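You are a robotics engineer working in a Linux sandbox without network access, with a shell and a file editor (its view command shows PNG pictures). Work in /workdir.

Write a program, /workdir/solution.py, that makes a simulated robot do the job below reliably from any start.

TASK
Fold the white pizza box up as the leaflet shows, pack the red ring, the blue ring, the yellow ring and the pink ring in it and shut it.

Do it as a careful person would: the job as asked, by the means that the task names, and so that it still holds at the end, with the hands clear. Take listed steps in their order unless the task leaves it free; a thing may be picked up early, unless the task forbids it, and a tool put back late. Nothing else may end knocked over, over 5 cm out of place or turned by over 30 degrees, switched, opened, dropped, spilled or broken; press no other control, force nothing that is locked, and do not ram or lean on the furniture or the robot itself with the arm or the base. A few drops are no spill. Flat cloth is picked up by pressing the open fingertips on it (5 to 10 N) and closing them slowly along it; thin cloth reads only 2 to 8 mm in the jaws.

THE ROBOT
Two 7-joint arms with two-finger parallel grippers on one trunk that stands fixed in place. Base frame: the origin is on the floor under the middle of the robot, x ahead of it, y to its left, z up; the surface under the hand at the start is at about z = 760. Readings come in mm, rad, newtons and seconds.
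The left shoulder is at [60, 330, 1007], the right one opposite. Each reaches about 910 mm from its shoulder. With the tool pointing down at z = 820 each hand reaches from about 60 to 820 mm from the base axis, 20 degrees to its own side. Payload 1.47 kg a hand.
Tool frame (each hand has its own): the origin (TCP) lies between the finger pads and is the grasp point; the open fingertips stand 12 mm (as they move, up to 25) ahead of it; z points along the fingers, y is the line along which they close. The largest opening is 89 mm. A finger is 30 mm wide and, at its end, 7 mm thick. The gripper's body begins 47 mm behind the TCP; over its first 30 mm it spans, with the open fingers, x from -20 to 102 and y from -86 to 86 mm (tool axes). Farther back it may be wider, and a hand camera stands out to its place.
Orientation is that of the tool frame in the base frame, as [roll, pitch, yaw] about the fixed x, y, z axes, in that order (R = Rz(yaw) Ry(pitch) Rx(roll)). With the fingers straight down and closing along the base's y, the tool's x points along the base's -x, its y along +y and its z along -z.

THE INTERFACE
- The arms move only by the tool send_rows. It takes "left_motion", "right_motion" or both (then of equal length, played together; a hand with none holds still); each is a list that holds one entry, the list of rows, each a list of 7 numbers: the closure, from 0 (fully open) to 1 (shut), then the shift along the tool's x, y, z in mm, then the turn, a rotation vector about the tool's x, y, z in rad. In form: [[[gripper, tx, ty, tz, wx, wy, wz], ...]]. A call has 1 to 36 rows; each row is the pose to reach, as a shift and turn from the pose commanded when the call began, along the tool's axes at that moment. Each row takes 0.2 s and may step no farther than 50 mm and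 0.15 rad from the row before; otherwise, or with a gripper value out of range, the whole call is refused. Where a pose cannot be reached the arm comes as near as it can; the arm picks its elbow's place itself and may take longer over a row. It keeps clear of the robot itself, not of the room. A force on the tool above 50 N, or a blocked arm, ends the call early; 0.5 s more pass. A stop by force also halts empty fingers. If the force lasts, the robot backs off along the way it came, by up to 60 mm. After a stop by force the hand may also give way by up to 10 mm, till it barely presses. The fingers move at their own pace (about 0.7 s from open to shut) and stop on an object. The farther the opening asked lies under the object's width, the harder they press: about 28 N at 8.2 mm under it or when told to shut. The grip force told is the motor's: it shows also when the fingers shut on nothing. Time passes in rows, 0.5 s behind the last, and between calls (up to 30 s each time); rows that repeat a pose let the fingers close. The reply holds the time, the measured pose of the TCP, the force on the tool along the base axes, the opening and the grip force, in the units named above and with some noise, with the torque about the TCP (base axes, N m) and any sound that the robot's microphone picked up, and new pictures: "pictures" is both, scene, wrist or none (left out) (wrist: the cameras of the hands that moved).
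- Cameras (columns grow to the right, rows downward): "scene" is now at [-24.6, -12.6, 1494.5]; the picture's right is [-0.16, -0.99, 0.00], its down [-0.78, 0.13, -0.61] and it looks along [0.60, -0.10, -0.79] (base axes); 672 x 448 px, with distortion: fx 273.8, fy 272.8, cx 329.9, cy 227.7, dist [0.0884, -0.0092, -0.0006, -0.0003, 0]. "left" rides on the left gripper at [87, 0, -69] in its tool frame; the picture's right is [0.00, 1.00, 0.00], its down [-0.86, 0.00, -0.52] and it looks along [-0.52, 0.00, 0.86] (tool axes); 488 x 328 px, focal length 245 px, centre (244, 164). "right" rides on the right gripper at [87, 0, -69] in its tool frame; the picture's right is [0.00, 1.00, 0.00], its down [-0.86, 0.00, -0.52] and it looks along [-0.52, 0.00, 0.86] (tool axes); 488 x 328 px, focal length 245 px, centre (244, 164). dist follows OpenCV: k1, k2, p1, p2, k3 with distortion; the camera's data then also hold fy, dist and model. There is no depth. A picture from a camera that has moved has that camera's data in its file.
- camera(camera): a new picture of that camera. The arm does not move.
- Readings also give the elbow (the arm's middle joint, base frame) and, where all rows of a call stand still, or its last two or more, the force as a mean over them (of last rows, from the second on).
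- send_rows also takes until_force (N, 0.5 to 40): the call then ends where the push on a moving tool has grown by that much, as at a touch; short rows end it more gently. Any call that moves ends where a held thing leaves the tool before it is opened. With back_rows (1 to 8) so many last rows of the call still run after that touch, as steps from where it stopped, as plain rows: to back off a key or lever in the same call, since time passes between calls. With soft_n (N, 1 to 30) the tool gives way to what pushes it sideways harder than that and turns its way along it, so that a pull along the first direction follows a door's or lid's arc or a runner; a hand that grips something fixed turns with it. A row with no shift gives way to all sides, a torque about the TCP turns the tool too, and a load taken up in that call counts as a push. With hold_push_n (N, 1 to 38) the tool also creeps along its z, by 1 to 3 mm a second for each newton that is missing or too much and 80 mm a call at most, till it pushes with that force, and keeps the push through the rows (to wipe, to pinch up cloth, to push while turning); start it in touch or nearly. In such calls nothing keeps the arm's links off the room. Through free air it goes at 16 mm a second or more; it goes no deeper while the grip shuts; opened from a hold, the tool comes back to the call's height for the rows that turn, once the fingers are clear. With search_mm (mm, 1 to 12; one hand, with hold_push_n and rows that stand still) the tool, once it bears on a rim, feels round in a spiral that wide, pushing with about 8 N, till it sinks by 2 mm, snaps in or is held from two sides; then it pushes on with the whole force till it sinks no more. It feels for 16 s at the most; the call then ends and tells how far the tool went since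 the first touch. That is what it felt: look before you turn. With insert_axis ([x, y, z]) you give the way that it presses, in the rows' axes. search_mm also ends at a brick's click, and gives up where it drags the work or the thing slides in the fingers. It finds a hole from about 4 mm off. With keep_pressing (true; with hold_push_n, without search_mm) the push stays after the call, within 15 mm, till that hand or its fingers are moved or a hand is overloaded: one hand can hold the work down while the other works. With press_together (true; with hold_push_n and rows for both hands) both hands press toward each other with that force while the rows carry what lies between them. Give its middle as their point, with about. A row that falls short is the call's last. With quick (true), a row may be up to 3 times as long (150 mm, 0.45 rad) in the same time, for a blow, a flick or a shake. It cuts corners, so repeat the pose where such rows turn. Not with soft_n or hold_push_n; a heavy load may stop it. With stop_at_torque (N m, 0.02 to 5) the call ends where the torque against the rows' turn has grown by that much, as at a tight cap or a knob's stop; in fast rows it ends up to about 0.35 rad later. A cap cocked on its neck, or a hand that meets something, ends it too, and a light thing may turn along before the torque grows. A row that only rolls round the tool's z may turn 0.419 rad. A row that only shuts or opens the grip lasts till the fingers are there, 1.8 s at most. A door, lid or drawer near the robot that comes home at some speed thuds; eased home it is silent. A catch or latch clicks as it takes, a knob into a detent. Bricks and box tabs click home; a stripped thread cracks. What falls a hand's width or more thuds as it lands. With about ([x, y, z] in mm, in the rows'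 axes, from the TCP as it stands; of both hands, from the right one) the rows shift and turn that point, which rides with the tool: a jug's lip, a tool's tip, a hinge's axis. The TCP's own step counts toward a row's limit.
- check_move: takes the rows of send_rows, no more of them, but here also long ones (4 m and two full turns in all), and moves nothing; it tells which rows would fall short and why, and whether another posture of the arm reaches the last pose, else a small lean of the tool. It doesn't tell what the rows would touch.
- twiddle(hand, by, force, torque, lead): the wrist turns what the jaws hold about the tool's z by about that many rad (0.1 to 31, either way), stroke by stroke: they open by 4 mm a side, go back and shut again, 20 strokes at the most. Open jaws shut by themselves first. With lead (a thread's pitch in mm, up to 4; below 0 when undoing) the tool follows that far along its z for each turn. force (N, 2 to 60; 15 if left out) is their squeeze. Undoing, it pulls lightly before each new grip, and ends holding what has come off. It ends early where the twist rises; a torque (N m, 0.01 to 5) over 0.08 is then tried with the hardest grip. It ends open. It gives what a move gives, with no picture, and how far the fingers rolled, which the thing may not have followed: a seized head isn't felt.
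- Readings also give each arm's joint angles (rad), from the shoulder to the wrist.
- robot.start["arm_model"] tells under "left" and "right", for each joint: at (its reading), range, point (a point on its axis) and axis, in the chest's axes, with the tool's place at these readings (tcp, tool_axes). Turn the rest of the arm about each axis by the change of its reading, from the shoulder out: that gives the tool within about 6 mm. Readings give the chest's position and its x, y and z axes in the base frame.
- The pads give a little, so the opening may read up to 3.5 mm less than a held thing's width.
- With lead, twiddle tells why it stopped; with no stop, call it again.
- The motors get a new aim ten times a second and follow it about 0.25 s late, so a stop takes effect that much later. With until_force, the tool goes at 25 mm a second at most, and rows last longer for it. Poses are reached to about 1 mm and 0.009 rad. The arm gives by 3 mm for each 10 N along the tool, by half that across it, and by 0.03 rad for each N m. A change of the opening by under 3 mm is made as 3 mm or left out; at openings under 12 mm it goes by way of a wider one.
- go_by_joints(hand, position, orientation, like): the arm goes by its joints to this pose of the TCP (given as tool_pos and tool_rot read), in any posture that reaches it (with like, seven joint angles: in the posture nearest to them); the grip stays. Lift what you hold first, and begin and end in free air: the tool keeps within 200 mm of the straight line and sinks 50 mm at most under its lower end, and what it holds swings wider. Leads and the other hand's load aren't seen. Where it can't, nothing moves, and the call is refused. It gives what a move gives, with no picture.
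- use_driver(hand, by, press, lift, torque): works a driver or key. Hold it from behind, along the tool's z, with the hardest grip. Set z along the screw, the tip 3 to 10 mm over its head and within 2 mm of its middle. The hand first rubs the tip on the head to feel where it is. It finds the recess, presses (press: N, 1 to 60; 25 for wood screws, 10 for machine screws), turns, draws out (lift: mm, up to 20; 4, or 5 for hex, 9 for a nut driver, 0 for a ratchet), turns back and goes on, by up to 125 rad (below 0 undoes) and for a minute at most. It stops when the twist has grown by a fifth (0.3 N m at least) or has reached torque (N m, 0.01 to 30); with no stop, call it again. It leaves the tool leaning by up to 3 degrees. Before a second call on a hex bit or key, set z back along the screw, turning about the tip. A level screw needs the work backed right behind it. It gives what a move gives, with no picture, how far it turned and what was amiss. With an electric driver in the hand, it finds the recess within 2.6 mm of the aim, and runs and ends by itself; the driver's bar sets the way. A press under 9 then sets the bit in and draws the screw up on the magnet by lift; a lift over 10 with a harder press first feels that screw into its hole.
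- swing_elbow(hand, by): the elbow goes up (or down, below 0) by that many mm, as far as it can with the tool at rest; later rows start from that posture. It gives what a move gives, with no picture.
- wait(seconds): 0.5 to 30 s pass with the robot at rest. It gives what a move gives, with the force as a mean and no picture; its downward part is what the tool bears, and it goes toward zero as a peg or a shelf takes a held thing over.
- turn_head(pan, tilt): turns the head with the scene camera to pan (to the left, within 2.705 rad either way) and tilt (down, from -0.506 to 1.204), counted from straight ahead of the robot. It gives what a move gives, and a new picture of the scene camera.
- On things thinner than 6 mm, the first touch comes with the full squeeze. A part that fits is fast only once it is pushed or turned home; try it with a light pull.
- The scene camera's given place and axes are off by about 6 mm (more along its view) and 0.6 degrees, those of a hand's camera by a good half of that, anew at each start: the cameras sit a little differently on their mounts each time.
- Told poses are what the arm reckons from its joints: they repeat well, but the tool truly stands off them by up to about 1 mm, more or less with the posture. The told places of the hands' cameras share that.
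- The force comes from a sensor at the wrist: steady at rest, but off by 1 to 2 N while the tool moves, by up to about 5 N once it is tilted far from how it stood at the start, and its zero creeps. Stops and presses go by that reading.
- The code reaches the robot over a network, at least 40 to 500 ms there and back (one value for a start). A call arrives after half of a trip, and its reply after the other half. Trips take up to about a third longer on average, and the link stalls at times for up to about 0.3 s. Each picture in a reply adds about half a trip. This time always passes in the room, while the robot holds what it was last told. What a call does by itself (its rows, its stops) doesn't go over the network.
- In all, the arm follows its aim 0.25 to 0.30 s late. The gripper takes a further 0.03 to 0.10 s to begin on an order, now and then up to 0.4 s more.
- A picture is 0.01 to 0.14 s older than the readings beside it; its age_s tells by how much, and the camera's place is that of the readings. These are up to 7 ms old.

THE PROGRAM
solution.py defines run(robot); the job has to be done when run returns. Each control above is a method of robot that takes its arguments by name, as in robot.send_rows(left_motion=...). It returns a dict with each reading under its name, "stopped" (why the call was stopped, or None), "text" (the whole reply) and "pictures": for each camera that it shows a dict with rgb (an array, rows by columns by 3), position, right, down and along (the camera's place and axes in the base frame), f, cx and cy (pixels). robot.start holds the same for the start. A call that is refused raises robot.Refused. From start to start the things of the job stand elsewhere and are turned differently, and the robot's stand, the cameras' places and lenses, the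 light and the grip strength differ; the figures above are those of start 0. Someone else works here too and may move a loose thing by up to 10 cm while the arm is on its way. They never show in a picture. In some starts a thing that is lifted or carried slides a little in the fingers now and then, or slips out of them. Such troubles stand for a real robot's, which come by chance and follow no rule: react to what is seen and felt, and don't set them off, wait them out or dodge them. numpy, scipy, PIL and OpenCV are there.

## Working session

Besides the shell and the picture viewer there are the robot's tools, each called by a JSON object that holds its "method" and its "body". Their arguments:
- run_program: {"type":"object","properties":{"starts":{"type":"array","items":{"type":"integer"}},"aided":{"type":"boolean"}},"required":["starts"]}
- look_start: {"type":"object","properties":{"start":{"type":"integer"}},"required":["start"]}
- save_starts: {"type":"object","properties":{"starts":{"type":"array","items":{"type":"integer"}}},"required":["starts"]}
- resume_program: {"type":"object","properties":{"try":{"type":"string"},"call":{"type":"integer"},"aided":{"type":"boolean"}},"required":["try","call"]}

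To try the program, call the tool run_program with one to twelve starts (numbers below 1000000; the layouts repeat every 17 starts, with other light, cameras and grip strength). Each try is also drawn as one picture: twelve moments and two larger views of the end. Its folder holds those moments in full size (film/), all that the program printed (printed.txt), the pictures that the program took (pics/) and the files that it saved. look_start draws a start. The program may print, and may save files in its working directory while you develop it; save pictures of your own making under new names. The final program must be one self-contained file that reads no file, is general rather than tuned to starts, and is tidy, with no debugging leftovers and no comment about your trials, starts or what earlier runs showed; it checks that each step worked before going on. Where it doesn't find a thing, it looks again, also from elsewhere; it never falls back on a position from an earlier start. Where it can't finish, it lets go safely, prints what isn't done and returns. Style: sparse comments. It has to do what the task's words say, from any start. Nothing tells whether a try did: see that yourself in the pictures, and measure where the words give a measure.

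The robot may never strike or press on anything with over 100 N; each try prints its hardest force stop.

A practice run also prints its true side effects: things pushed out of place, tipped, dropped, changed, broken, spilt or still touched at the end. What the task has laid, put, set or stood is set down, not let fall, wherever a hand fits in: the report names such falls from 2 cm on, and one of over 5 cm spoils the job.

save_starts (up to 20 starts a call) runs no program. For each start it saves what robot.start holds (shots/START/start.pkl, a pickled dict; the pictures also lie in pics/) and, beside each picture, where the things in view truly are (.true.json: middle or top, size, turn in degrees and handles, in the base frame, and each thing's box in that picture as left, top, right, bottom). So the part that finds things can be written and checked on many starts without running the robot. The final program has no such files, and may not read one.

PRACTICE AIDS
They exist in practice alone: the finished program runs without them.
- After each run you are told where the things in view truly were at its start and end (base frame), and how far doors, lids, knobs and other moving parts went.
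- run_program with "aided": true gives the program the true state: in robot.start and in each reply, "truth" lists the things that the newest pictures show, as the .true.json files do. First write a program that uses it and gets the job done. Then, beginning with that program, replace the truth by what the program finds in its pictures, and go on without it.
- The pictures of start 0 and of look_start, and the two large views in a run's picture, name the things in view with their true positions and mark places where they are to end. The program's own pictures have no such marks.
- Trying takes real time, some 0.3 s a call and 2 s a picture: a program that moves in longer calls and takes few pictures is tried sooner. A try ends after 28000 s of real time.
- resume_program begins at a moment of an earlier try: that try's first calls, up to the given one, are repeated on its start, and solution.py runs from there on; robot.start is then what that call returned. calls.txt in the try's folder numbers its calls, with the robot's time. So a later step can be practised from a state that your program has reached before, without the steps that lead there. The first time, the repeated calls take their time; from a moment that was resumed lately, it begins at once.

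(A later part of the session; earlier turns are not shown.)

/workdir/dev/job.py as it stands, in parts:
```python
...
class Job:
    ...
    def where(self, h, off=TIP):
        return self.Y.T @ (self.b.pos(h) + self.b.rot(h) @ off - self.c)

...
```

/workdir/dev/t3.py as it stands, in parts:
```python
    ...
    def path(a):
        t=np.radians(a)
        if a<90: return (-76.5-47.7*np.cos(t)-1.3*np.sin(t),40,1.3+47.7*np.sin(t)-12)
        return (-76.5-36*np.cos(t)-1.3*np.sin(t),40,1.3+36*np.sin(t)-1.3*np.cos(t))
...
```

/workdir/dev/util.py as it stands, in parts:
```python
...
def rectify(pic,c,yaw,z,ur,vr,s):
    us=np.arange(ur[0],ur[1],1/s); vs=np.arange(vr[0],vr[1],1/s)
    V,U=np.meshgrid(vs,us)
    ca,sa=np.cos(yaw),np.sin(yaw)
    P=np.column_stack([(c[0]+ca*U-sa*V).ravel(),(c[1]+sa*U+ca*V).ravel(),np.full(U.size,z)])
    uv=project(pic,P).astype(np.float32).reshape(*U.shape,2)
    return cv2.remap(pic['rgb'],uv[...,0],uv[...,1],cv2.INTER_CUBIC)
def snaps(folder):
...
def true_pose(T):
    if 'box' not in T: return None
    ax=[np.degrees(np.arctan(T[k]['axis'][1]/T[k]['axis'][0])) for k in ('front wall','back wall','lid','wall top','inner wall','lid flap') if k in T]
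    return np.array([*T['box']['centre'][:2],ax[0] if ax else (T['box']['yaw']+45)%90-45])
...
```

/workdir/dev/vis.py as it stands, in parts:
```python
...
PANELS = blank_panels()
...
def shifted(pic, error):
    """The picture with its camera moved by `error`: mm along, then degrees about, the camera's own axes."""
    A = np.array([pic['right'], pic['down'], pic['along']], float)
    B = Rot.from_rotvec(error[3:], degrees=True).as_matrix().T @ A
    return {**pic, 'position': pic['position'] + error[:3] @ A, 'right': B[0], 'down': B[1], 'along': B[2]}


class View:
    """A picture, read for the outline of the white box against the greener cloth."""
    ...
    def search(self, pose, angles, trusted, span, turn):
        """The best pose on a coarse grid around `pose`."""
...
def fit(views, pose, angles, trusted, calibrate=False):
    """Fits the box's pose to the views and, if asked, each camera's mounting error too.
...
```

```bash
cd /workdir && cat dev/vis.py; for m in m3 m4 m5 m7 m8; do echo "#### $m"; cat dev/$m.py; done
```

```text
TABLE = 760.
CARD = 2.6
UP = np.array([0, 0, 1.])


def rz(a):
    return Rot.from_euler('z', a, degrees=True).as_matrix()


def blank_panels():
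    """name: (parent, point on its crease, way from the crease, outline on the flat blank)."""
    def across(*half):
        return [*half, *[(-u, v) for u, v in half[::-1]]]
    panels = {
        'base': (None, None, None, across((76.5, -76.5), (76.5, 76.5))),
        'front': ('base', (0, -76.5), (0, -1), across((76.5, -76.5), (76.5, -124.5))),
        'top': ('front', (0, -124.5), (0, -1), across((74, -124.5), (74, -132))),
        'inner': ('top', (0, -132), (0, -1), across((73, -132), (70.5, -177.5), (58, -177.5), (58, -181), (25, -181), (25, -177.5))),
        'back': ('base', (0, 76.5), (0, 1), across((76.5, 76.5), (76.5, 124))),
        'lid': ('back', (0, 124), (0, 1), across((70.5, 124), (70.5, 267))),
        'tuck': ('lid', (0, 267), (0, 1), across((65, 267), (55, 305)))}
    wing = [(70.5, 131), (82, 134), (96, 144), (106, 158), (111, 174), (111, 244), (70.5, 257)]
    ear = [(79.5, 73.3), (122, 73.3), (122, 109), (112, 130.5), (79.5, 130.5)]
    for su, side in ((-1, 'near'), (1, 'far')):
        wall = [(su * u, v) for u, v in ((76.5, -73.3), (124.2, -73.3), (124.2, 73.3), (76.5, 73.3))]
        panels[f'{side} side'] = ('base', (su * 76.5, 0), (su, 0), wall)
        panels[f'{side} wing'] = ('lid', (su * 70.5, 0), (su, 0), [(su * u, v) for u, v in wing])
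        for sv, end in ((-1, 'front'), (1, 'back')):
            panels[f'{side} {end} ear'] = (f'{side} side', (0, sv * 73.3), (0, sv), [(su * u, sv * v) for u, v in ear])
    return panels


PANELS = blank_panels()


def fold(name, points, angles):
    """Points (u, v, height over the card's middle) of a flat panel, in the box frame with the creases at `angles`."""
    P = np.array(points, float)
    while PANELS[name][0]:
        parent, at, out, _ = PANELS[name]
        turn = Rot.from_rotvec(np.cross([*out, 0], UP) * np.radians(angles.get(name, 0)))
        P, name = turn.apply(P - [*at, 0]) + [*at, 0], parent
    return P + UP * CARD / 2


def place(P, pose):
    """Box frame to base frame; pose is (x, y, yaw in degrees)."""
    return P @ rz(pose[2]).T + [pose[0], pose[1], TABLE]


def sample(image, uv):
    uv = np.asarray(uv)
    return ndimage.map_coordinates(image, [uv[..., 1], uv[..., 0]], order=1, cval=np.nan)


def shifted(pic, error):
    """The picture with its camera moved by `error`: mm along, then degrees about, the camera's own axes."""
    A = np.array([pic['right'], pic['down'], pic['along']], float)
    B = Rot.from_rotvec(error[3:], degrees=True).as_matrix().T @ A
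    return {**pic, 'position': pic['position'] + error[:3] @ A, 'right': B[0], 'down': B[1], 'along': B[2]}


class View:
    """A picture, read for the outline of the white box against the greener cloth."""

    def __init__(self, pic, blockers=()):
        self.pic, self.blockers = pic, blockers
        rgb = cv2.GaussianBlur(np.asarray(pic['rgb'], np.float32), (0, 0), 0.8)
        self.light = rgb.mean(2)
        self.green = (rgb[..., 1] - rgb[..., 0]) / (rgb[..., 1] + rgb[..., 0] + 40)
        dark = (self.light < 0.3 * np.percentile(self.light, 75)).astype(np.uint8)
        dark = cv2.dilate(cv2.morphologyEx(dark, cv2.MORPH_OPEN, np.ones((7, 7))), np.ones((7, 7)))
        self.green[dark > 0] = np.nan

    def clear(self, P):
        """Which of these base-frame points no arm hides."""
        eye = np.asarray(self.pic['position'])
        d = P - eye
        free = d @ self.pic['along'] > 30
        for centre, radius in self.blockers:
            t = np.clip(d @ (centre - eye) / np.sum(d * d, 1), 0, 1)
            free &= np.linalg.norm(eye + t[:, None] * d - centre, axis=1) > radius
        return free

    def outline(self, pose, angles, trusted):
        """Box-frame points on the silhouette, and the way out of it on the table plane."""
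        eye = (np.asarray(self.pic['position']) - [*pose[:2], TABLE]) @ rz(pose[2])
        cast = lambda P: eye[:2] + (P[:, :2] - eye[:2]) * (eye[2] / np.maximum(eye[2] - P[:, 2], 15))[:, None]
        shadow = np.zeros((1600, 1600), np.uint8)
        inside = lambda q: shadow[tuple(np.clip(np.round(q + 800).astype(int), 0, 1599).T[::-1])] > 0
        for name, (*_, corners) in PANELS.items():
            for w in (-CARD / 2, CARD / 2):
                polygon = cast(fold(name, [(*c, w) for c in corners], angles))
                cv2.fillPoly(shadow, [np.round(polygon + 800).astype(np.int32)], 1)
        points, ways = [], []
        for name in trusted:
            corners = np.array(PANELS[name][3])
            for a, b in zip(corners, np.roll(corners, -1, 0)):
                n = int(np.linalg.norm(b - a) / 6)
                if n < 2:
                    continue
                flat = a + (b - a) * ((np.arange(n) + 0.5) / n)[:, None]
                low, high = (fold(name, np.c_[flat, np.full(n, w)], angles) for w in (-CARD / 2, CARD / 2))
                q = cast(low)
                if np.linalg.norm(q[-1] - q[0]) < 3 * n:
                    continue
                normal = unit((q[-1] - q[0])[::-1] * [1, -1])
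                for out in (normal, -normal):
                    P = high if (cast(high) - q)[0] @ out > 0 else low
                    edge = ~inside(cast(P) + 2.5 * out) & ~inside(cast(P) + 7 * out) & inside(cast(P) - 4 * out)
                    points.append(P[edge])
                    ways.append(np.tile([*out, 0], (edge.sum(), 1)))
        return np.vstack(points), np.vstack(ways)

    def search(self, pose, angles, trusted, span, turn):
        """The best pose on a coarse grid around `pose`."""
        P, out = (x[::2] for x in self.outline(pose, angles, trusted))
        grid = np.arange(-span, span + 1, 4.)
        shifts = np.array([(x, y, 0) for x in grid for y in grid], np.float32)[:, None]
        best = -1, pose
        for yaw in pose[2] + np.arange(-turn, turn + 0.1, 1.5):
            inner, outer = (sample(self.green, project(self.pic, place(P + k * out, [*pose[:2], yaw]) + shifts)) for k in (-4, 4))
            score = np.nansum(np.clip(outer - inner, -0.02, 0.025) * (inner > -0.06), 1)
            if score.max() > best[0]:
                best = score.max(), np.array([*(pose[:2] + shifts[score.argmax(), 0, :2]), yaw])
        return best[1]

    def match(self, pic, pose, angles, trusted, reach):
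        """Outline points, their picture normals and the card's edges found along those; also how many were looked for."""
        P, out = self.outline(pose, angles, trusted)
        at = project(pic, place(P, pose))
        along = project(pic, place(P + np.cross(out, UP), pose)) - at
        normal = along[:, ::-1] * [1, -1] / np.linalg.norm(along, axis=1)[:, None]
        normal *= np.sign(np.sum(normal * (project(pic, place(P + out, pose)) - at), 1))[:, None]
        s = np.arange(-reach - 2, reach + 2.1, 0.5)
        line = at[:, None] + s[:, None] * normal[:, None]
        profile = np.mean([sample(self.green, line + k * (normal[:, ::-1] * [1, -1])[:, None]) for k in (-1.5, 0, 1.5)], 0)
        seen = ~np.isnan(profile).any(1) & self.clear(place(P, pose))
        step = np.nan_to_num(profile[:, 6:] - profile[:, :-6])
        k = step[:, 1:-1].argmax(1) + 1
        a, b, c = (step[np.arange(len(k)), k + i] for i in (-1, 0, 1))
        found = seen & (b > 0.008) & (b >= a) & (b >= c)
        offset = s[k + 3] + 0.25 * (a - c) / np.minimum(a - 2 * b + c, -1e-9)
        return P[found], normal[found], (at + offset[:, None] * normal)[found], seen.sum()


def fit(views, pose, angles, trusted, calibrate=False):
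    """Fits the box's pose to the views and, if asked, each camera's mounting error too.

    Returns the pose, the errors by camera and whether every view bears the pose out."""
    cameras = sorted({v.pic['name'] for v in views}) if calibrate else []
    x = np.r_[pose, np.zeros(6 * len(cameras))]
    prior, spread = x.copy(), np.r_[6, 6, 3, np.tile([2.5] * 3 + [0.3] * 3, len(cameras))]
    errors = lambda x: {c: x[3 + 6 * i:9 + 6 * i] for i, c in enumerate(cameras)}
    camera = lambda v, x: shifted(v.pic, errors(x)[v.pic['name']]) if calibrate else v.pic
    for reach in (9, 5, 3, 3):
        matches = [v.match(camera(v, x), x[:3], angles, trusted, reach) for v in views]
        misses = lambda x: [np.sum((project(camera(v, x), place(P, x[:3])) - at) * n, 1) for v, (P, n, at, _) in zip(views, matches)]
        result = least_squares(lambda x: np.concatenate([*misses(x), (x - prior) / spread]), x, loss='soft_l1', f_scale=reach / 6)
        x = result.x
    hits = [(np.abs(e) < 1.5).sum() for e in misses(x)]
    sigma = np.sqrt(np.diag(np.linalg.inv(result.jac.T @ result.jac)))[:3]
    INFO.update(hits=hits, seen=[m[3] for m in matches], sigma=sigma, rms=[np.median(np.abs(e)) if len(e) else 9 for e in misses(x)], matches=matches)
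    sure = all(k >= max(20, 0.55 * m[3]) for k, m in zip(hits, matches)) and sigma[:2].max() < 1.2
    return x[:3], errors(x), sure

INFO = {}
#### m3

def run(robot):
    j = Job(robot); b = j.b; record(b); j.take(robot.start)
    b.play({'left': b.track('left', [(j.pose([-40, 120, 200], DOWN, .2)[0], None, 0.2)]), 'right': b.track('right', [(j.pose([-30, -200, 250], DOWN, 1)[0], None, 1)])})
    if j.c[0] > 535: j.pull_near('left', min(70, j.c[0] - 515)); j.move('left', [j.pose([-100, 60, 80], tool(90), .2)])
    else: j.jump('left', j.pose([-100, 60, 80], tool(90), .2))
    R = tool(0, 25, -90)
    j.jump('right', j.pose([0, -45, 80], R, 1))
    j.hold('right', (0, -45), R)
    j.fold_flap('left', (-76.5, 40), (-1, 0), 47.7, 90, 157)
    j.fold_flap('left', (76.5, 40), (1, 0), 47.7, 90, 162)
    j.fold_ear('left', 1, 1, 152)
    j.fold_ear('left', -1, 1, 152)
    j.let_go('right', 70)
    R = tool(0, 30, 90)
    b.play({'right': b.track('right', [j.pose([60, -140, 80], tool(-90), 1)]), 'left': b.track('left', [j.pose([0, 100, 90], R, 1)])})
    j.hold('left', (0, 25), R)
    j.fold_ear('right', 1, -1, 152)
    j.fold_ear('right', -1, -1, 152)
    j.roll_front('right')
    j.roll_over('right')
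#### m4

def run(robot):
    j = Job(robot); b = j.b; j.see('start'); b.g['left']=1; h='right'; b.g[h]=1-7/88.7
    def st(tag,h='right'):
        log(tag, j.where(h), j.force(h), b.last['right_opening'], b.last['right_grasp_force']); j.see('  ')
    def pin(u,w,gap,v=-72.9): return j.pose([u,v,w],tool(0),1-gap/88.7,TIP)
    j.move(h,[(None,None,1-14/88.7)]*3); b.last=robot.wait(seconds=.5); b.sync(h); st('eased')
    j.move(h,[pin(22,22,14)],mm=8); st('moved')
    j.move(h,[pin(22,22,0)]*4); st('hard')
    for w in (16,10,5):
        j.move(h,[pin(22,w,0)],mm=2); st('drag')
        if 'click' in b.last['text']: return
    j.move(h,[pin(22,14,7)]*3); st('light')
    j.let_go('left',75)
    R=tool(90,28,150)
    j.move('left',[j.pose([-48,-20,75],R,1),j.pose([-48,-71,68],R,1)]); st('left above','left')
    for w in (54,48,42,36,30):
        j.move('left',[j.pose([-48,-71,w],R,1)],mm=2); st('press','left')
        if 'click' in b.last['text']: break
    j.rise('left',80)
    j.move(h,[(None,None,.5)]*3); st('open')
#### m5

def run(robot):
    j = Job(robot); b = j.b; j.see('start'); b.g['left']=1
    j.move('left',[j.pose([-40,230,90],tool(90),.2)])
    j.rise('right',80)
    R=tool(0,19,-100)
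    j.move('right',[j.pose([0,100,90],R,1)])
    j.hold('right',(0,140),R)
    j.fold_flap('left',(-70.5,222),(-1,0),40.5,90,147)
    j.fold_flap('left',(70.5,222),(1,0),40.5,90,152)
    j.fold_flap('left',(20,267),(0,1),38,0,178,g=0.5)
    j.let_go('right',80)
    R=tool(0,25,-90)
    j.hold('right',(0,-10),R)
    j.raise_lid('left')
    j.let_go('right',80)
    j.see('state')
#### m7

def run(robot):
    j = Job(robot); b = j.b; j.see('start'); b.g['right']=1
    j.axis['right']=unit(0.5 * unit((SHOULDER['right'] - b.p['right']) * [1, 1, 0]) - UP)
    j.fold_flap('left',(20,267),(0,1),38,0,110,g=0.5,dwell=0)
    j.let_go('right',80)
    j.hold('right',(20,5),tool(0,22,-90))
    j.raise_lid('left')
    j.let_go('right',80)
    j.see('state')
    for c,at,phi in ():
        j.pack('right',c,at,phi)
    j.see('packed')
    j.hold('right',(0,-77),tool(0,24,-90),push=22,w=50,slant=0.3)
    j.close_lid()
    j.move('right',[(b.p['right']+[0,-30,30],None,None)])
    j.move('left',[(b.p['left']+[0,8,5],None,None),(b.p['left']+[0,20,90],None,None)],mm=8)
    log(angles(robot.camera(camera='left'))); j.see('off')
    for k in range(2):
        robot.wait(seconds=12)
        r=robot.camera(camera='left'); log({n:t['now'] for n,t in truth(r).items() if 'now' in t})
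#### m8

def run(robot):
    j = Job(robot); b = j.b; j.take(robot.start); log(angles(robot.start))
    for c in ('scene','left'): snap(j,c,'start',robot.start)
    R = tool(0, 25, 180)
    j.jump('right', j.pose([-30, -190, 170], R, 0))
    j.jump('left', j.pose([-30, 70, 170], R, 0))
    for c in ('left','right','scene'): r=snap(j,c,'over')
    log('over',angles(r),b.last['right_elbow']); j.take(r)
    if j.c[0] > 535:
        j.pull_near('left', min(70, j.c[0] - 515))
        snap(j,'left','pulled')
    R = tool(0, 25, -90)
    b.play({'left': b.track('left', [j.pose([-100, 130, 110], tool(90), .2)]), 'right': b.track('right', [j.pose([0, -110, 110], R, 1)])})
    j.hold('right', (0, -45), R)
    for c in ('left','right','scene'): r=snap(j,c,'held')
    log('held',angles(r),b.last['right_elbow'])
    j.let_go('right',70)
```

```bash
cd /workdir; cat dev/util.py dev/v2.py dev/v3.py dev/last.sh dev/sheet.py dev/fake.py; ls runs
```

```text
import sys, json, pickle
sys.path.insert(0,'/workdir/dev')
from base import *
from PIL import Image
def load(path):
    path=path.replace('.png','')
    p=json.load(open(path+'.json'))
    p['rgb']=np.array(Image.open(path+'.png').convert('RGB'))
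    for k in ('position','right','down','along'): p[k]=np.array(p[k],float)
    return p
def rectify(pic,c,yaw,z,ur,vr,s):
    us=np.arange(ur[0],ur[1],1/s); vs=np.arange(vr[0],vr[1],1/s)
    V,U=np.meshgrid(vs,us)
    ca,sa=np.cos(yaw),np.sin(yaw)
    P=np.column_stack([(c[0]+ca*U-sa*V).ravel(),(c[1]+sa*U+ca*V).ravel(),np.full(U.size,z)])
    uv=project(pic,P).astype(np.float32).reshape(*U.shape,2)
    return cv2.remap(pic['rgb'],uv[...,0],uv[...,1],cv2.INTER_CUBIC)
def snaps(folder):
    out=[]; f=open(folder+'/snaps.pkl','rb')
    while True:
        try: s=pickle.load(f)
        except EOFError: return out
        s['pic']={**s['pic'],'name':s['cam']}
        for k in ('position','right','down','along'): s['pic'][k]=np.array(s['pic'][k],float)
        s['T']={t['name'].replace('white pizza box','').strip() or 'box':t for t in s['truth'] or []}
        out.append(s)
def true_pose(T):
    if 'box' not in T: return None
    ax=[np.degrees(np.arctan(T[k]['axis'][1]/T[k]['axis'][0])) for k in ('front wall','back wall','lid','wall top','inner wall','lid flap') if k in T]
    return np.array([*T['box']['centre'][:2],ax[0] if ax else (T['box']['yaw']+45)%90-45])
def mosaic(ims,cols=3,path='/workdir/dev/v.png'):
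    W=Image.new('RGB',(488*cols,328*((len(ims)+cols-1)//cols)))
    for i,x in enumerate(ims): W.paste(Image.fromarray(x).resize((488,328)),(488*(i%cols),328*(i//cols)))
    W.save(path)
import sys,glob,time,json,pickle
sys.path.insert(0,'/workdir/dev')
from util import *
exec(open('/workdir/dev/vis.py').read())
np.set_printoptions(precision=1,suppress=True,linewidth=200)
acc=[];lum=[]
for s in range(17):
    st=pickle.load(open(f'/workdir/shots/{s}/start.pkl','rb'))
    pic={**st['pictures']['left'],'name':'left'}
    v=View(pic)
    p=v.search(np.array([550,55,0.]),{},list(PANELS),100,9)
    q,e,ok=fit([v],p,{},list(PANELS),True)
    pc=shifted(pic,e['left'])
    for src,dst in ((v.green,acc),(np.where(np.isnan(v.green),np.nan,np.asarray(pic['rgb'],np.float32).mean(2)),lum)):
        pc['rgb']=src.astype(np.float32)
        r=rectify(pc,q[:2],np.radians(q[2]),762.3,(-140,140),(-195,320),3); r[r==0]=np.nan
        dst.append(r-np.nanmedian(r[300:540,450:750]) if dst is acc else r/np.nanmedian(r[300:540,450:750]))
A=np.nanmean(acc,0); L=np.nanmean(lum,0); np.save('/tmp/A.npy',A); np.save('/tmp/L.npy',L)
im=np.dstack([np.clip((L-0.75)*700-A*2500,0,255),np.clip((L-0.75)*700,0,255),np.clip((L-0.75)*700-A*2500,0,255)]).astype(np.uint8).copy()
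for n,(*_,c) in PANELS.items():
    c=np.array(c); cv2.polylines(im,[np.round(np.c_[(c[:,1]+195)*3,(c[:,0]+140)*3]).astype(np.int32)],True,(255,0,0),1)
Image.fromarray(im).save('/workdir/dev/v.png')
prof=L[330:510].mean(0); vs=np.arange(len(prof))/3-195
from scipy.signal import find_peaks
print('creases v',vs[find_peaks(-ndimage.gaussian_filter1d(prof,2),prominence=0.01)[0]])
for a,b in ((450,750),(1100,1300)):
    prof=L[:,a:b].mean(1); us=np.arange(len(prof))/3-140
    print('creases u',us[find_peaks(-ndimage.gaussian_filter1d(prof,2),prominence=0.01)[0]])
import sys,glob,time
sys.path.insert(0,'/workdir/dev')
from util import *
exec(open('/workdir/dev/vis.py').read())
np.set_printoptions(precision=1,suppress=True,linewidth=200)
ALL=list(PANELS); res={}; ims=[]; E=[]
for d in sorted(glob.glob('/workdir/runs/027*')):
    S=snaps(d)
    if len(S)<4: continue
    get=lambda tag,cam: next((s for s in S if s['tag']==tag and s['cam']==cam),None)
    vs=[View(get(*k)['pic']) for k in (('start','left'),('over','left'),('over','right'))]
    tr=true_pose(get('start','scene')['T'])
    p=vs[1].search(np.array([550,55,0.]),{},ALL,100,9)
    q,e,ok=fit(vs,p,{},ALL,True)
    line=f"{d[-2:]} {q-tr} {ok} {e['left']} {e['right']} {np.array(INFO['hits'])}/{np.array(INFO['seen'])}"
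    E.append(np.r_[q-tr,e['left'],e['right']])
    for v,(P,n,at,_) in zip(vs,INFO['matches']):
        pic=shifted(v.pic,e[v.pic['name']])
        miss=np.sum((at-project(pic,place(P,q)))*n,1)
        scale=np.linalg.norm(place(P,q)-pic['position'],axis=1)/245
        for a,m in zip(P,miss*scale): res.setdefault((round(abs(a[0])/12)*12,round(a[1]/12)*12),[]).append((m,a[2]>1))
    t2=true_pose(get('held','scene')['T'])
    for k in (('held','left'),('held','right')):
        v=View(shifted(get(*k)['pic'],e[k[1]]))
        q2,_,ok=fit([v],t2+[3,-3,1],{},ALL)
        line+=f" | {q2-t2} {ok} {INFO['hits'][0]}/{INFO['seen'][0]}"
        if d[-2:] in ('11',):
            im=v.pic['rgb'].copy()
            for a in INFO['matches'][0][2]: cv2.circle(im,tuple(int(round(x)) for x in a),1,(255,0,0),-1)
            ims.append(im)
    if d[-2:] in ('11',): ims+=[v.pic['rgb'] for v in vs]+[get('pulled','left')['pic']['rgb']]
    print(line)
print('mean',np.mean(E,0),'\nstd',np.std(E,0))
if len(sys.argv)>1:
  for k in sorted(res,key=lambda k:(k[1],k[0])):
    r=np.array(res[k]); 
    if len(r)>12: print(k,*[f"{np.median(r[r[:,1]==t,0]):.1f}" if (r[:,1]==t).sum()>5 else '-' for t in (0,1)],end='; ')
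mosaic(ims)
#!/bin/sh
cd /workdir; date; for d in $(ls -d runs/* | tail -${1:-1}); do echo "## $d $(tail -1 $d/calls.txt)"; sed 's/left /L/g; s/right /R/g; s/front /f/g; s/back /b/g; s/\.0,/,/g; s/ tilt 0//; s/  */ /g' $d/log.txt; done
import sys,glob
from PIL import Image, ImageDraw
d=sys.argv[1]; names=sys.argv[2:]
fs=[sorted(glob.glob(f'/workdir/runs/{d}*/pics/{n}*.png'))[0] for n in names]
cols=3 if len(fs)>4 else 2
W=Image.new('RGB',(488*cols,328*((len(fs)+cols-1)//cols)))
for i,f in enumerate(fs):
    x=Image.open(f).convert('RGB')
    if x.size[0]>500: x=x.crop((150,120,394,284)).resize((488,328),Image.BICUBIC)
    ImageDraw.Draw(x).text((3,3),f.split('/')[-1],fill=(255,255,0))
    W.paste(x,(488*(i%cols),328*(i//cols)))
W.save('/workdir/dev/v.png')
# offline dry run: python3 dev/fake.py x y yaw  -> reach margins of every call of solution.py
import sys,pickle,os,traceback
import numpy as np
from scipy.spatial.transform import Rotation as Rot
os.chdir('/tmp')
G={}; exec(compile(open('/workdir/solution.py').read(),'solution.py','exec'),G)
class Fake:
    class Refused(Exception): pass
    def __init__(s,x,y,yaw):
        st=pickle.load(open('/workdir/shots/0/start.pkl','rb'))
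        s.q={h:np.array(st[h+'_joint angles']) for h in ('left','right')}
        if os.environ.get('MID'): s.q={'left':np.array([.4,.3,0,2.,0,.8,1.9]),'right':np.array([.5,.3,0,2.,0.3,.8,.4])}
        s.p={};s.R={};s.g={'left':0,'right':0};s.t=0;s.box=(x,y,yaw);s.n=0;s.told=0
        for h in s.q: s.p[h],s.R[h]=G['fk'](h,s.q[h])[:2]
        s.start=s.reply()
    def reply(s,stopped=None):
        x,y,yaw=s.box
        r=dict(t=s.t,stopped=stopped,text='',pictures={},truth=[dict(name='white pizza box',centre=[x,y,761],yaw=yaw,tilt=0),dict(name='white pizza box front wall',axis=[-np.cos(np.radians(yaw)),-np.sin(np.radians(yaw)),0],now=0)])
        for h in s.q:
            r.update({h+'_tool_pos':s.p[h].copy(),h+'_tool_rot':Rot.from_matrix(s.R[h]).as_euler('xyz'),h+'_contact_force':s.F(h),h+'_moment':np.zeros(3),h+'_opening':88.7*(1-s.g[h]),h+'_grasp_force':0,h+'_joint angles':s.q[h].tolist()})
        return r
    def F(s,h):
        for f,_ in traceback.walk_stack(None):
            if f.f_code.co_name=='lift_flap' and 'out' in f.f_locals: return 8*np.array(f.f_locals['out'])+[0,0,3]
        return np.zeros(3)
    def who(s): return '>'.join(f.name+':'+str(f.lineno) for f in traceback.extract_stack() if f.filename=='solution.py' and f.name not in('play','p2','move','go'))
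    def send_rows(s,until_force=None,**k):
        s.n+=1; stopped=None; s.t+=0.7
        for h in s.q:
            if h+'_motion' not in k: continue
            rows=np.array(k[h+'_motion'][0]); assert len(rows)<=36
            p0,R0=s.p[h],s.R[h]; worst=[9,9,0,0]; prev=np.zeros(7)
            for r in rows:
                assert np.linalg.norm(r[1:4]-prev[1:4])<=50 and 0<=r[0]<=1,(r,s.who())
                assert np.linalg.norm((Rot.from_rotvec(prev[4:]).inv()*Rot.from_rotvec(r[4:])).as_rotvec())<=0.15 or np.abs(r[4:6]).max()<1e-6; prev=r
                p,R=p0+R0@r[1:4],R0@Rot.from_rotvec(r[4:]).as_matrix()
                s.p[h],s.R[h],s.g[h]=p,R,r[0]
                q=G['ik'](h,p,R,s.q[h])
                if q is None: worst[2]+=1
                else:
                    s.q[h]=q; worst[0]=min(worst[0],q[3]); worst[1]=min(worst[1],np.minimum(q-G['J_LO'],G['J_HI']-q).min()); worst[3]=min(worst[3],G['fk'](h,q)[2][3][1])
                if until_force and p[2]+R[2,2]*G['reach'](r[0])<760: stopped='touch';break
            if (worst[2] or worst[0]<0.95 or worst[1]<0.3 or worst[3]<-370) and s.told<8: s.told+=1; print(s.n,h,s.who(),np.round(worst,2),np.round(s.q[h],2))
        s.t+=0.2*len(rows)
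        return s.reply(stopped)
    def go_by_joints(s,hand,position,orientation,like):
        s.p[hand],s.R[hand],s.q[hand]=np.array(position),Rot.from_euler('xyz',orientation).as_matrix(),np.array(like); s.t+=4; return s.reply()
    def camera(s,camera): return s.reply()
    def wait(s,seconds): s.t+=seconds+.2; return s.reply()
a=[float(x) for x in sys.argv[1:]]
for i in range(0,len(a),3):
    print('==',a[i:i+3]); f=Fake(*a[i:i+3]); G['run'](f); print('time',round(f.t),'calls',f.n)
002_start0
003_start0
004_start2
005_start2
006_start2
007_start2
008_start2
009_start2
010_start2
011_start2
012_start2
013_start2
014_start2
015_start0
016_start0
017_start0
018_start1
018_start2
019_start1
019_start2
020_start2
021_start2
022_start2
023_start2
024_start2
025_start2
026_start2
027_start10
027_start11
027_start12
027_start14
027_start15
027_start3
027_start4
027_start5
027_start6
027_start7
027_start8
027_start9
```

View /workdir/start0/pics/000_scene.png

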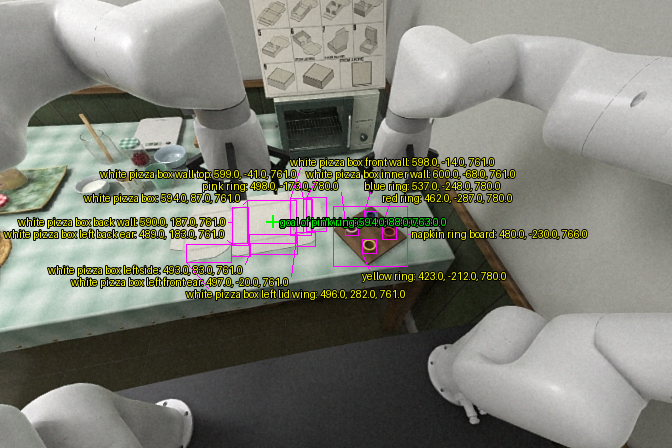

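```bash
cd /workdir && cat > dev/v4.py <<'E'
import sys,glob,time
sys.path.insert(0,'/workdir/dev')
from util import *
exec(open('/workdir/dev/vis.py').read())
np.set_printoptions(precision=1,suppress=True,linewidth=200)
ALL=list(PANELS); acc=[]; lum=[]
for d in sorted(glob.glob('/workdir/runs/027*')):
    S=snaps(d)
    if len(S)<4: continue
    get=lambda tag,cam: next((s for s in S if s['tag']==tag and s['cam']==cam),None)
    vs=[View(get(*k)['pic']) for k in (('start','left'),('over','left'),('over','right'))]
    T=get('start','scene')['T']
    if d.endswith('t4'): print(json.dumps({k:T[k] for k in list(T)[:30] if 'ear' in k or 'wing' in k or 'flap' in k or 'inner' in k}))
    p=vs[1].search(np.array([550,55,0.]),{},ALL,100,9)
    q,e,ok=fit(vs,p,{},ALL,True)
    TT={**T,**get('over','left')['T']}
    a,b=[np.array(TT[k]['centre']) for k in ('inner wall','lid flap')] if 'lid flap' in TT else (np.zeros(3),np.ones(3))
    print(d[-2:],q[2].round(2),true_pose(T)[2].round(2),np.degrees(np.arctan2(-(b-a)[0],(b-a)[1])).round(2))
    for v in vs[1:]:
        pc=shifted(v.pic,e[v.pic['name']])
        for src,dst in ((v.green,acc),(np.where(np.isnan(v.green),np.nan,np.asarray(v.pic['rgb'],np.float32).mean(2)),lum)):
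            pc['rgb']=src.astype(np.float32)
            r=rectify(pc,q[:2],np.radians(q[2]),762.6,(-140,140),(-195,320),3); r[r==0]=np.nan
            dst.append(r-np.nanmedian(r[300:540,300:750]) if dst is acc else r/np.nanmedian(r[300:540,300:750]))
A=np.nanmean(acc,0); L=np.nanmean(lum,0)
im=np.nan_to_num(np.dstack([np.clip((L-0.7)*600-A*2500,0,255),np.clip((L-0.7)*600,0,255),np.clip((L-0.7)*600-A*2500,0,255)])).astype(np.uint8).copy()
for n,(*_,c) in PANELS.items():
    c=np.array(c); cv2.polylines(im,[np.round(np.c_[(c[:,1]+195)*3,(c[:,0]+140)*3]).astype(np.int32)],True,(255,0,0),1)
Image.fromarray(im).save('/workdir/dev/v.png')
E
python3 dev/v4.py 2>&1 | grep -v Warn | cut -c1-2500
```

```text
  A=np.nanmean(acc,0); L=np.nanmean(lum,0)
10 0.55 -0.0 -45.0
11 -4.05 -4.57 -45.0
12 3.69 2.86 -45.0
14 0.99 -0.0 -45.0
15 0.95 -0.0 -45.0
{"left front ear": {"name": "white pizza box left front ear", "centre": [439.0, -73.0, 761.0], "handles": [[448.0, -97.0, 761.0]], "moves": "turns", "axis": [-1.0, 0.04, 0.0], "pivot": [440.0, -44.0, 761.0], "now": -0.0, "shut_open": [90.0, 0.0]}, "left back ear": {"name": "white pizza box left back ear", "centre": [448.0, 129.0, 761.0], "handles": [[459.0, 149.0, 761.0]], "moves": "turns", "axis": [1.0, -0.04, 0.0], "pivot": [446.0, 102.0, 761.0], "now": 0.0, "shut_open": [90.0, 0.0]}, "inner wall": {"name": "white pizza box inner wall", "centre": [537.0, -131.0, 761.0], "handles": [[537.0, -146.0, 761.0]], "moves": "turns", "axis": [-1.0, 0.04, 0.0], "pivot": [538.0, -107.0, 761.0], "now": 0.0, "shut_open": [90.0, 0.0]}, "right front ear": {"name": "white pizza box right front ear", "centre": [640.0, -82.0, 761.0], "handles": [[635.0, -105.0, 761.0]], "moves": "turns", "axis": [-1.0, 0.04, 0.0], "pivot": [642.0, -53.0, 761.0], "now":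 -0.0, "shut_open": [90.0, 0.0]}}
t4 -2.16 -2.29 -45.0
t5 -0.11 -1.15 -45.0
t6 0.7 -0.0 -45.0
t7 -5.02 -5.14 -45.0
t8 2.34 2.29 -45.0
t9 -2.66 -2.86 -45.0
```

View /workdir/dev/v.png

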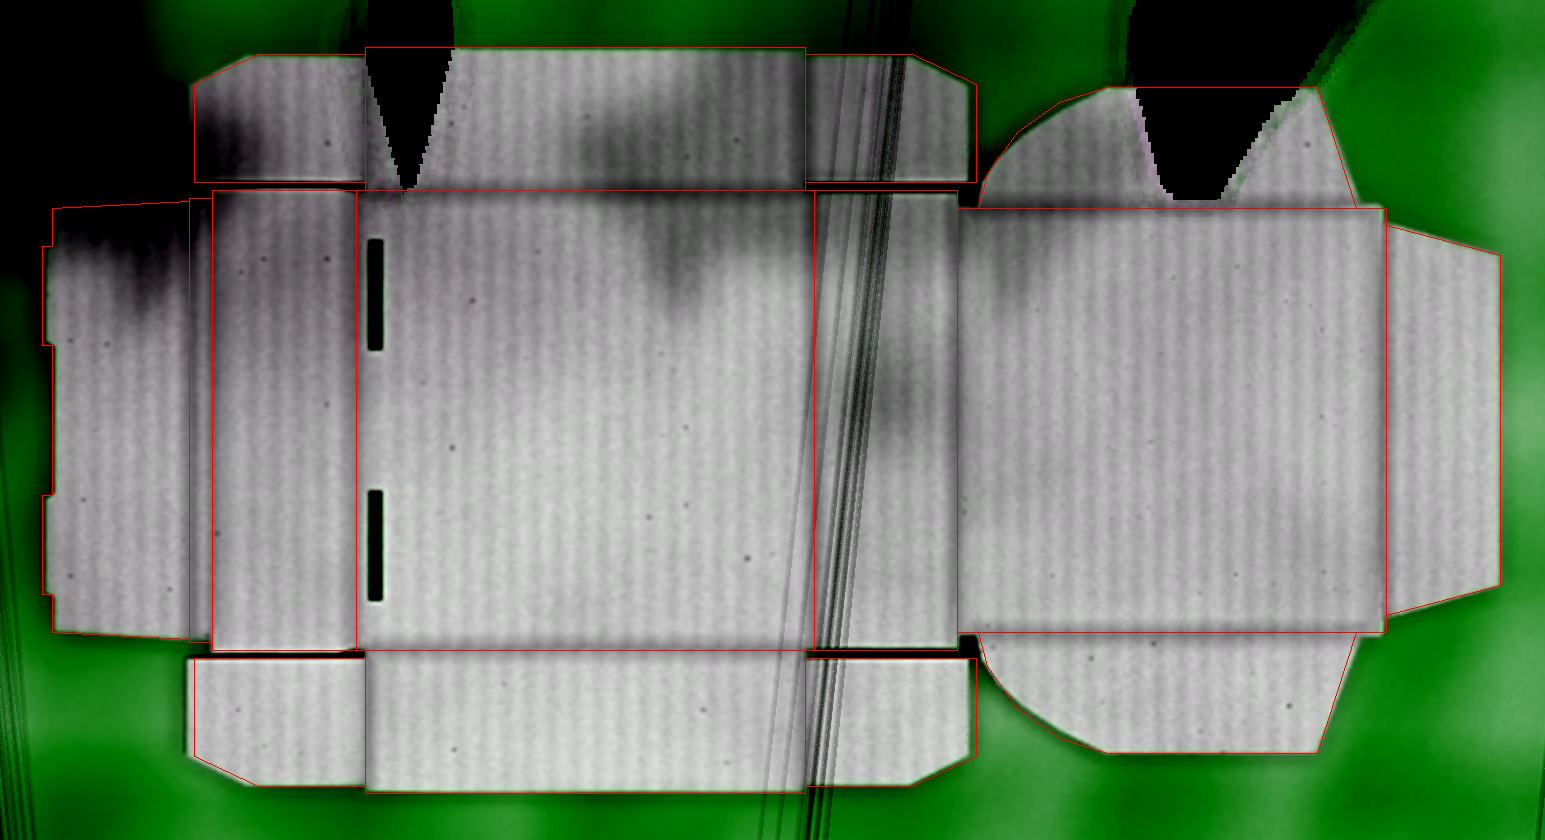

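```bash
cd /workdir && cat > dev/v5.py <<'E'
import sys,glob,time
sys.path.insert(0,'/workdir/dev')
from util import *
np.set_printoptions(precision=2,suppress=True,linewidth=200)
# true pose from all panel centres/pivots, and their box-frame places
D=[]
for d in sorted(glob.glob('/workdir/runs/027*')):
    S=snaps(d); T={}
    for s in S:
        if s['tag'] in('start','over'): T.update(s['T'])
    pts={}
    for k,t in T.items():
        if 'pivot' in t: pts[k+' p']=t['pivot'][:2]; pts[k+' c']=t['centre'][:2]; pts[k+' h']=t['handles'][0][:2]
    pts['box']=T['box']['centre'][:2]
    D.append((d,pts,true_pose(T)))
names=sorted({k for _,p,_ in D for k in p})
M={}; poses=[p.copy() for *_,p in D]
R=lambda a: np.array([[np.cos(np.radians(a)),-np.sin(np.radians(a))],[np.sin(np.radians(a)),np.cos(np.radians(a))]])
for it in range(30):
    for n in names: M[n]=np.mean([(np.array(p[n])-q[:2])@R(q[2]) for (_,p,_),q in zip(D,poses) if n in p],0)
    M['box']=np.zeros(2)
    for n in names:
        if n.startswith('left'):
            m=n.replace('left','right')
            if m in M and not n.endswith(' h'): a=(M[n]*[-1,1]+M[m])/2; M[m]=a; M[n]=a*[-1,1]
        elif not n.startswith('right') and not n.endswith(' h'): M[n][0]=0
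    poses=[least_squares(lambda q: np.concatenate([M[n]@R(q[2]).T+q[:2]-p[n] for n in p]),q).x for (_,p,_),q in zip(D,poses)]
for n in names:
    if not n.startswith('left') and not n.endswith(' h'): print(n,M[n],end='; ')
print()
for (d,_,t),q in zip(D,poses): print(d[-2:],q,q-t)
pickle.dump(({d:q for (d,_,_),q in zip(D,poses)},M),open('/tmp/truepose.pkl','wb'))
E
python3 dev/v5.py
```

```text
Traceback (most recent call last):
  File "/workdir/dev/v5.py", line 13, in <module>
    if 'pivot' in t: pts[k+' p']=t['pivot'][:2]; pts[k+' c']=t['centre'][:2]; pts[k+' h']=t['handles'][0][:2]
                                                                                          ~^^^^^^^^^^^
KeyError: 'handles'
```

```bash
cd /workdir && sed -i "s/; pts\[k+' h'\]=t\['handles'\]\[0\]\[:2\]//" dev/v5.py && python3 dev/v5.py
```

```text
back wall c [  0.   100.94]; back wall p [ 0.   76.66]; box [0. 0.]; front wall c [   0.   -100.85]; front wall p [  0.   -76.41]; inner wall c [   0.   -155.15]; inner wall p [   0.   -131.22]; lid c [  0.   196.32]; lid p [  0.  124.7]; right back ear c [100.39 100.19]; right back ear p [101.23  73.2 ]; right front ear c [ 100.84 -102.18]; right front ear p [101.11 -73.14]; right side c [100.85  -0.02]; right side p [76.56 -0.01]; wall top c [   0.   -128.13]; wall top p [   0.   -124.45]; 
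10 [589.97  56.34  -0.01] [-0.03  0.34 -0.01]
11 [599.77  29.86  -4.69] [-0.23 -0.14 -0.11]
12 [597.85  96.25   3.13] [-0.15  0.25  0.27]
14 [590.05  56.06  -0.  ] [ 0.05  0.06 -0.  ]
15 [540.09 106.06  -0.02] [ 0.09  0.06 -0.02]
t3 [540.05  56.07  -0.01] [ 0.05  0.07 -0.01]
t4 [544.26  24.4   -2.59] [ 0.26  0.4  -0.29]
t5 [495.47  83.73  -1.03] [ 0.47 -0.27  0.12]
t6 [590.09 106.05  -0.02] [ 0.09  0.05 -0.02]
t7 [498.42  95.45  -5.31] [ 0.42 -0.55 -0.16]
t8 [598.29  97.83   2.11] [ 0.29 -0.17 -0.18]
t9 [598.09 101.84  -2.96] [ 0.09 -0.16 -0.1 ]
```

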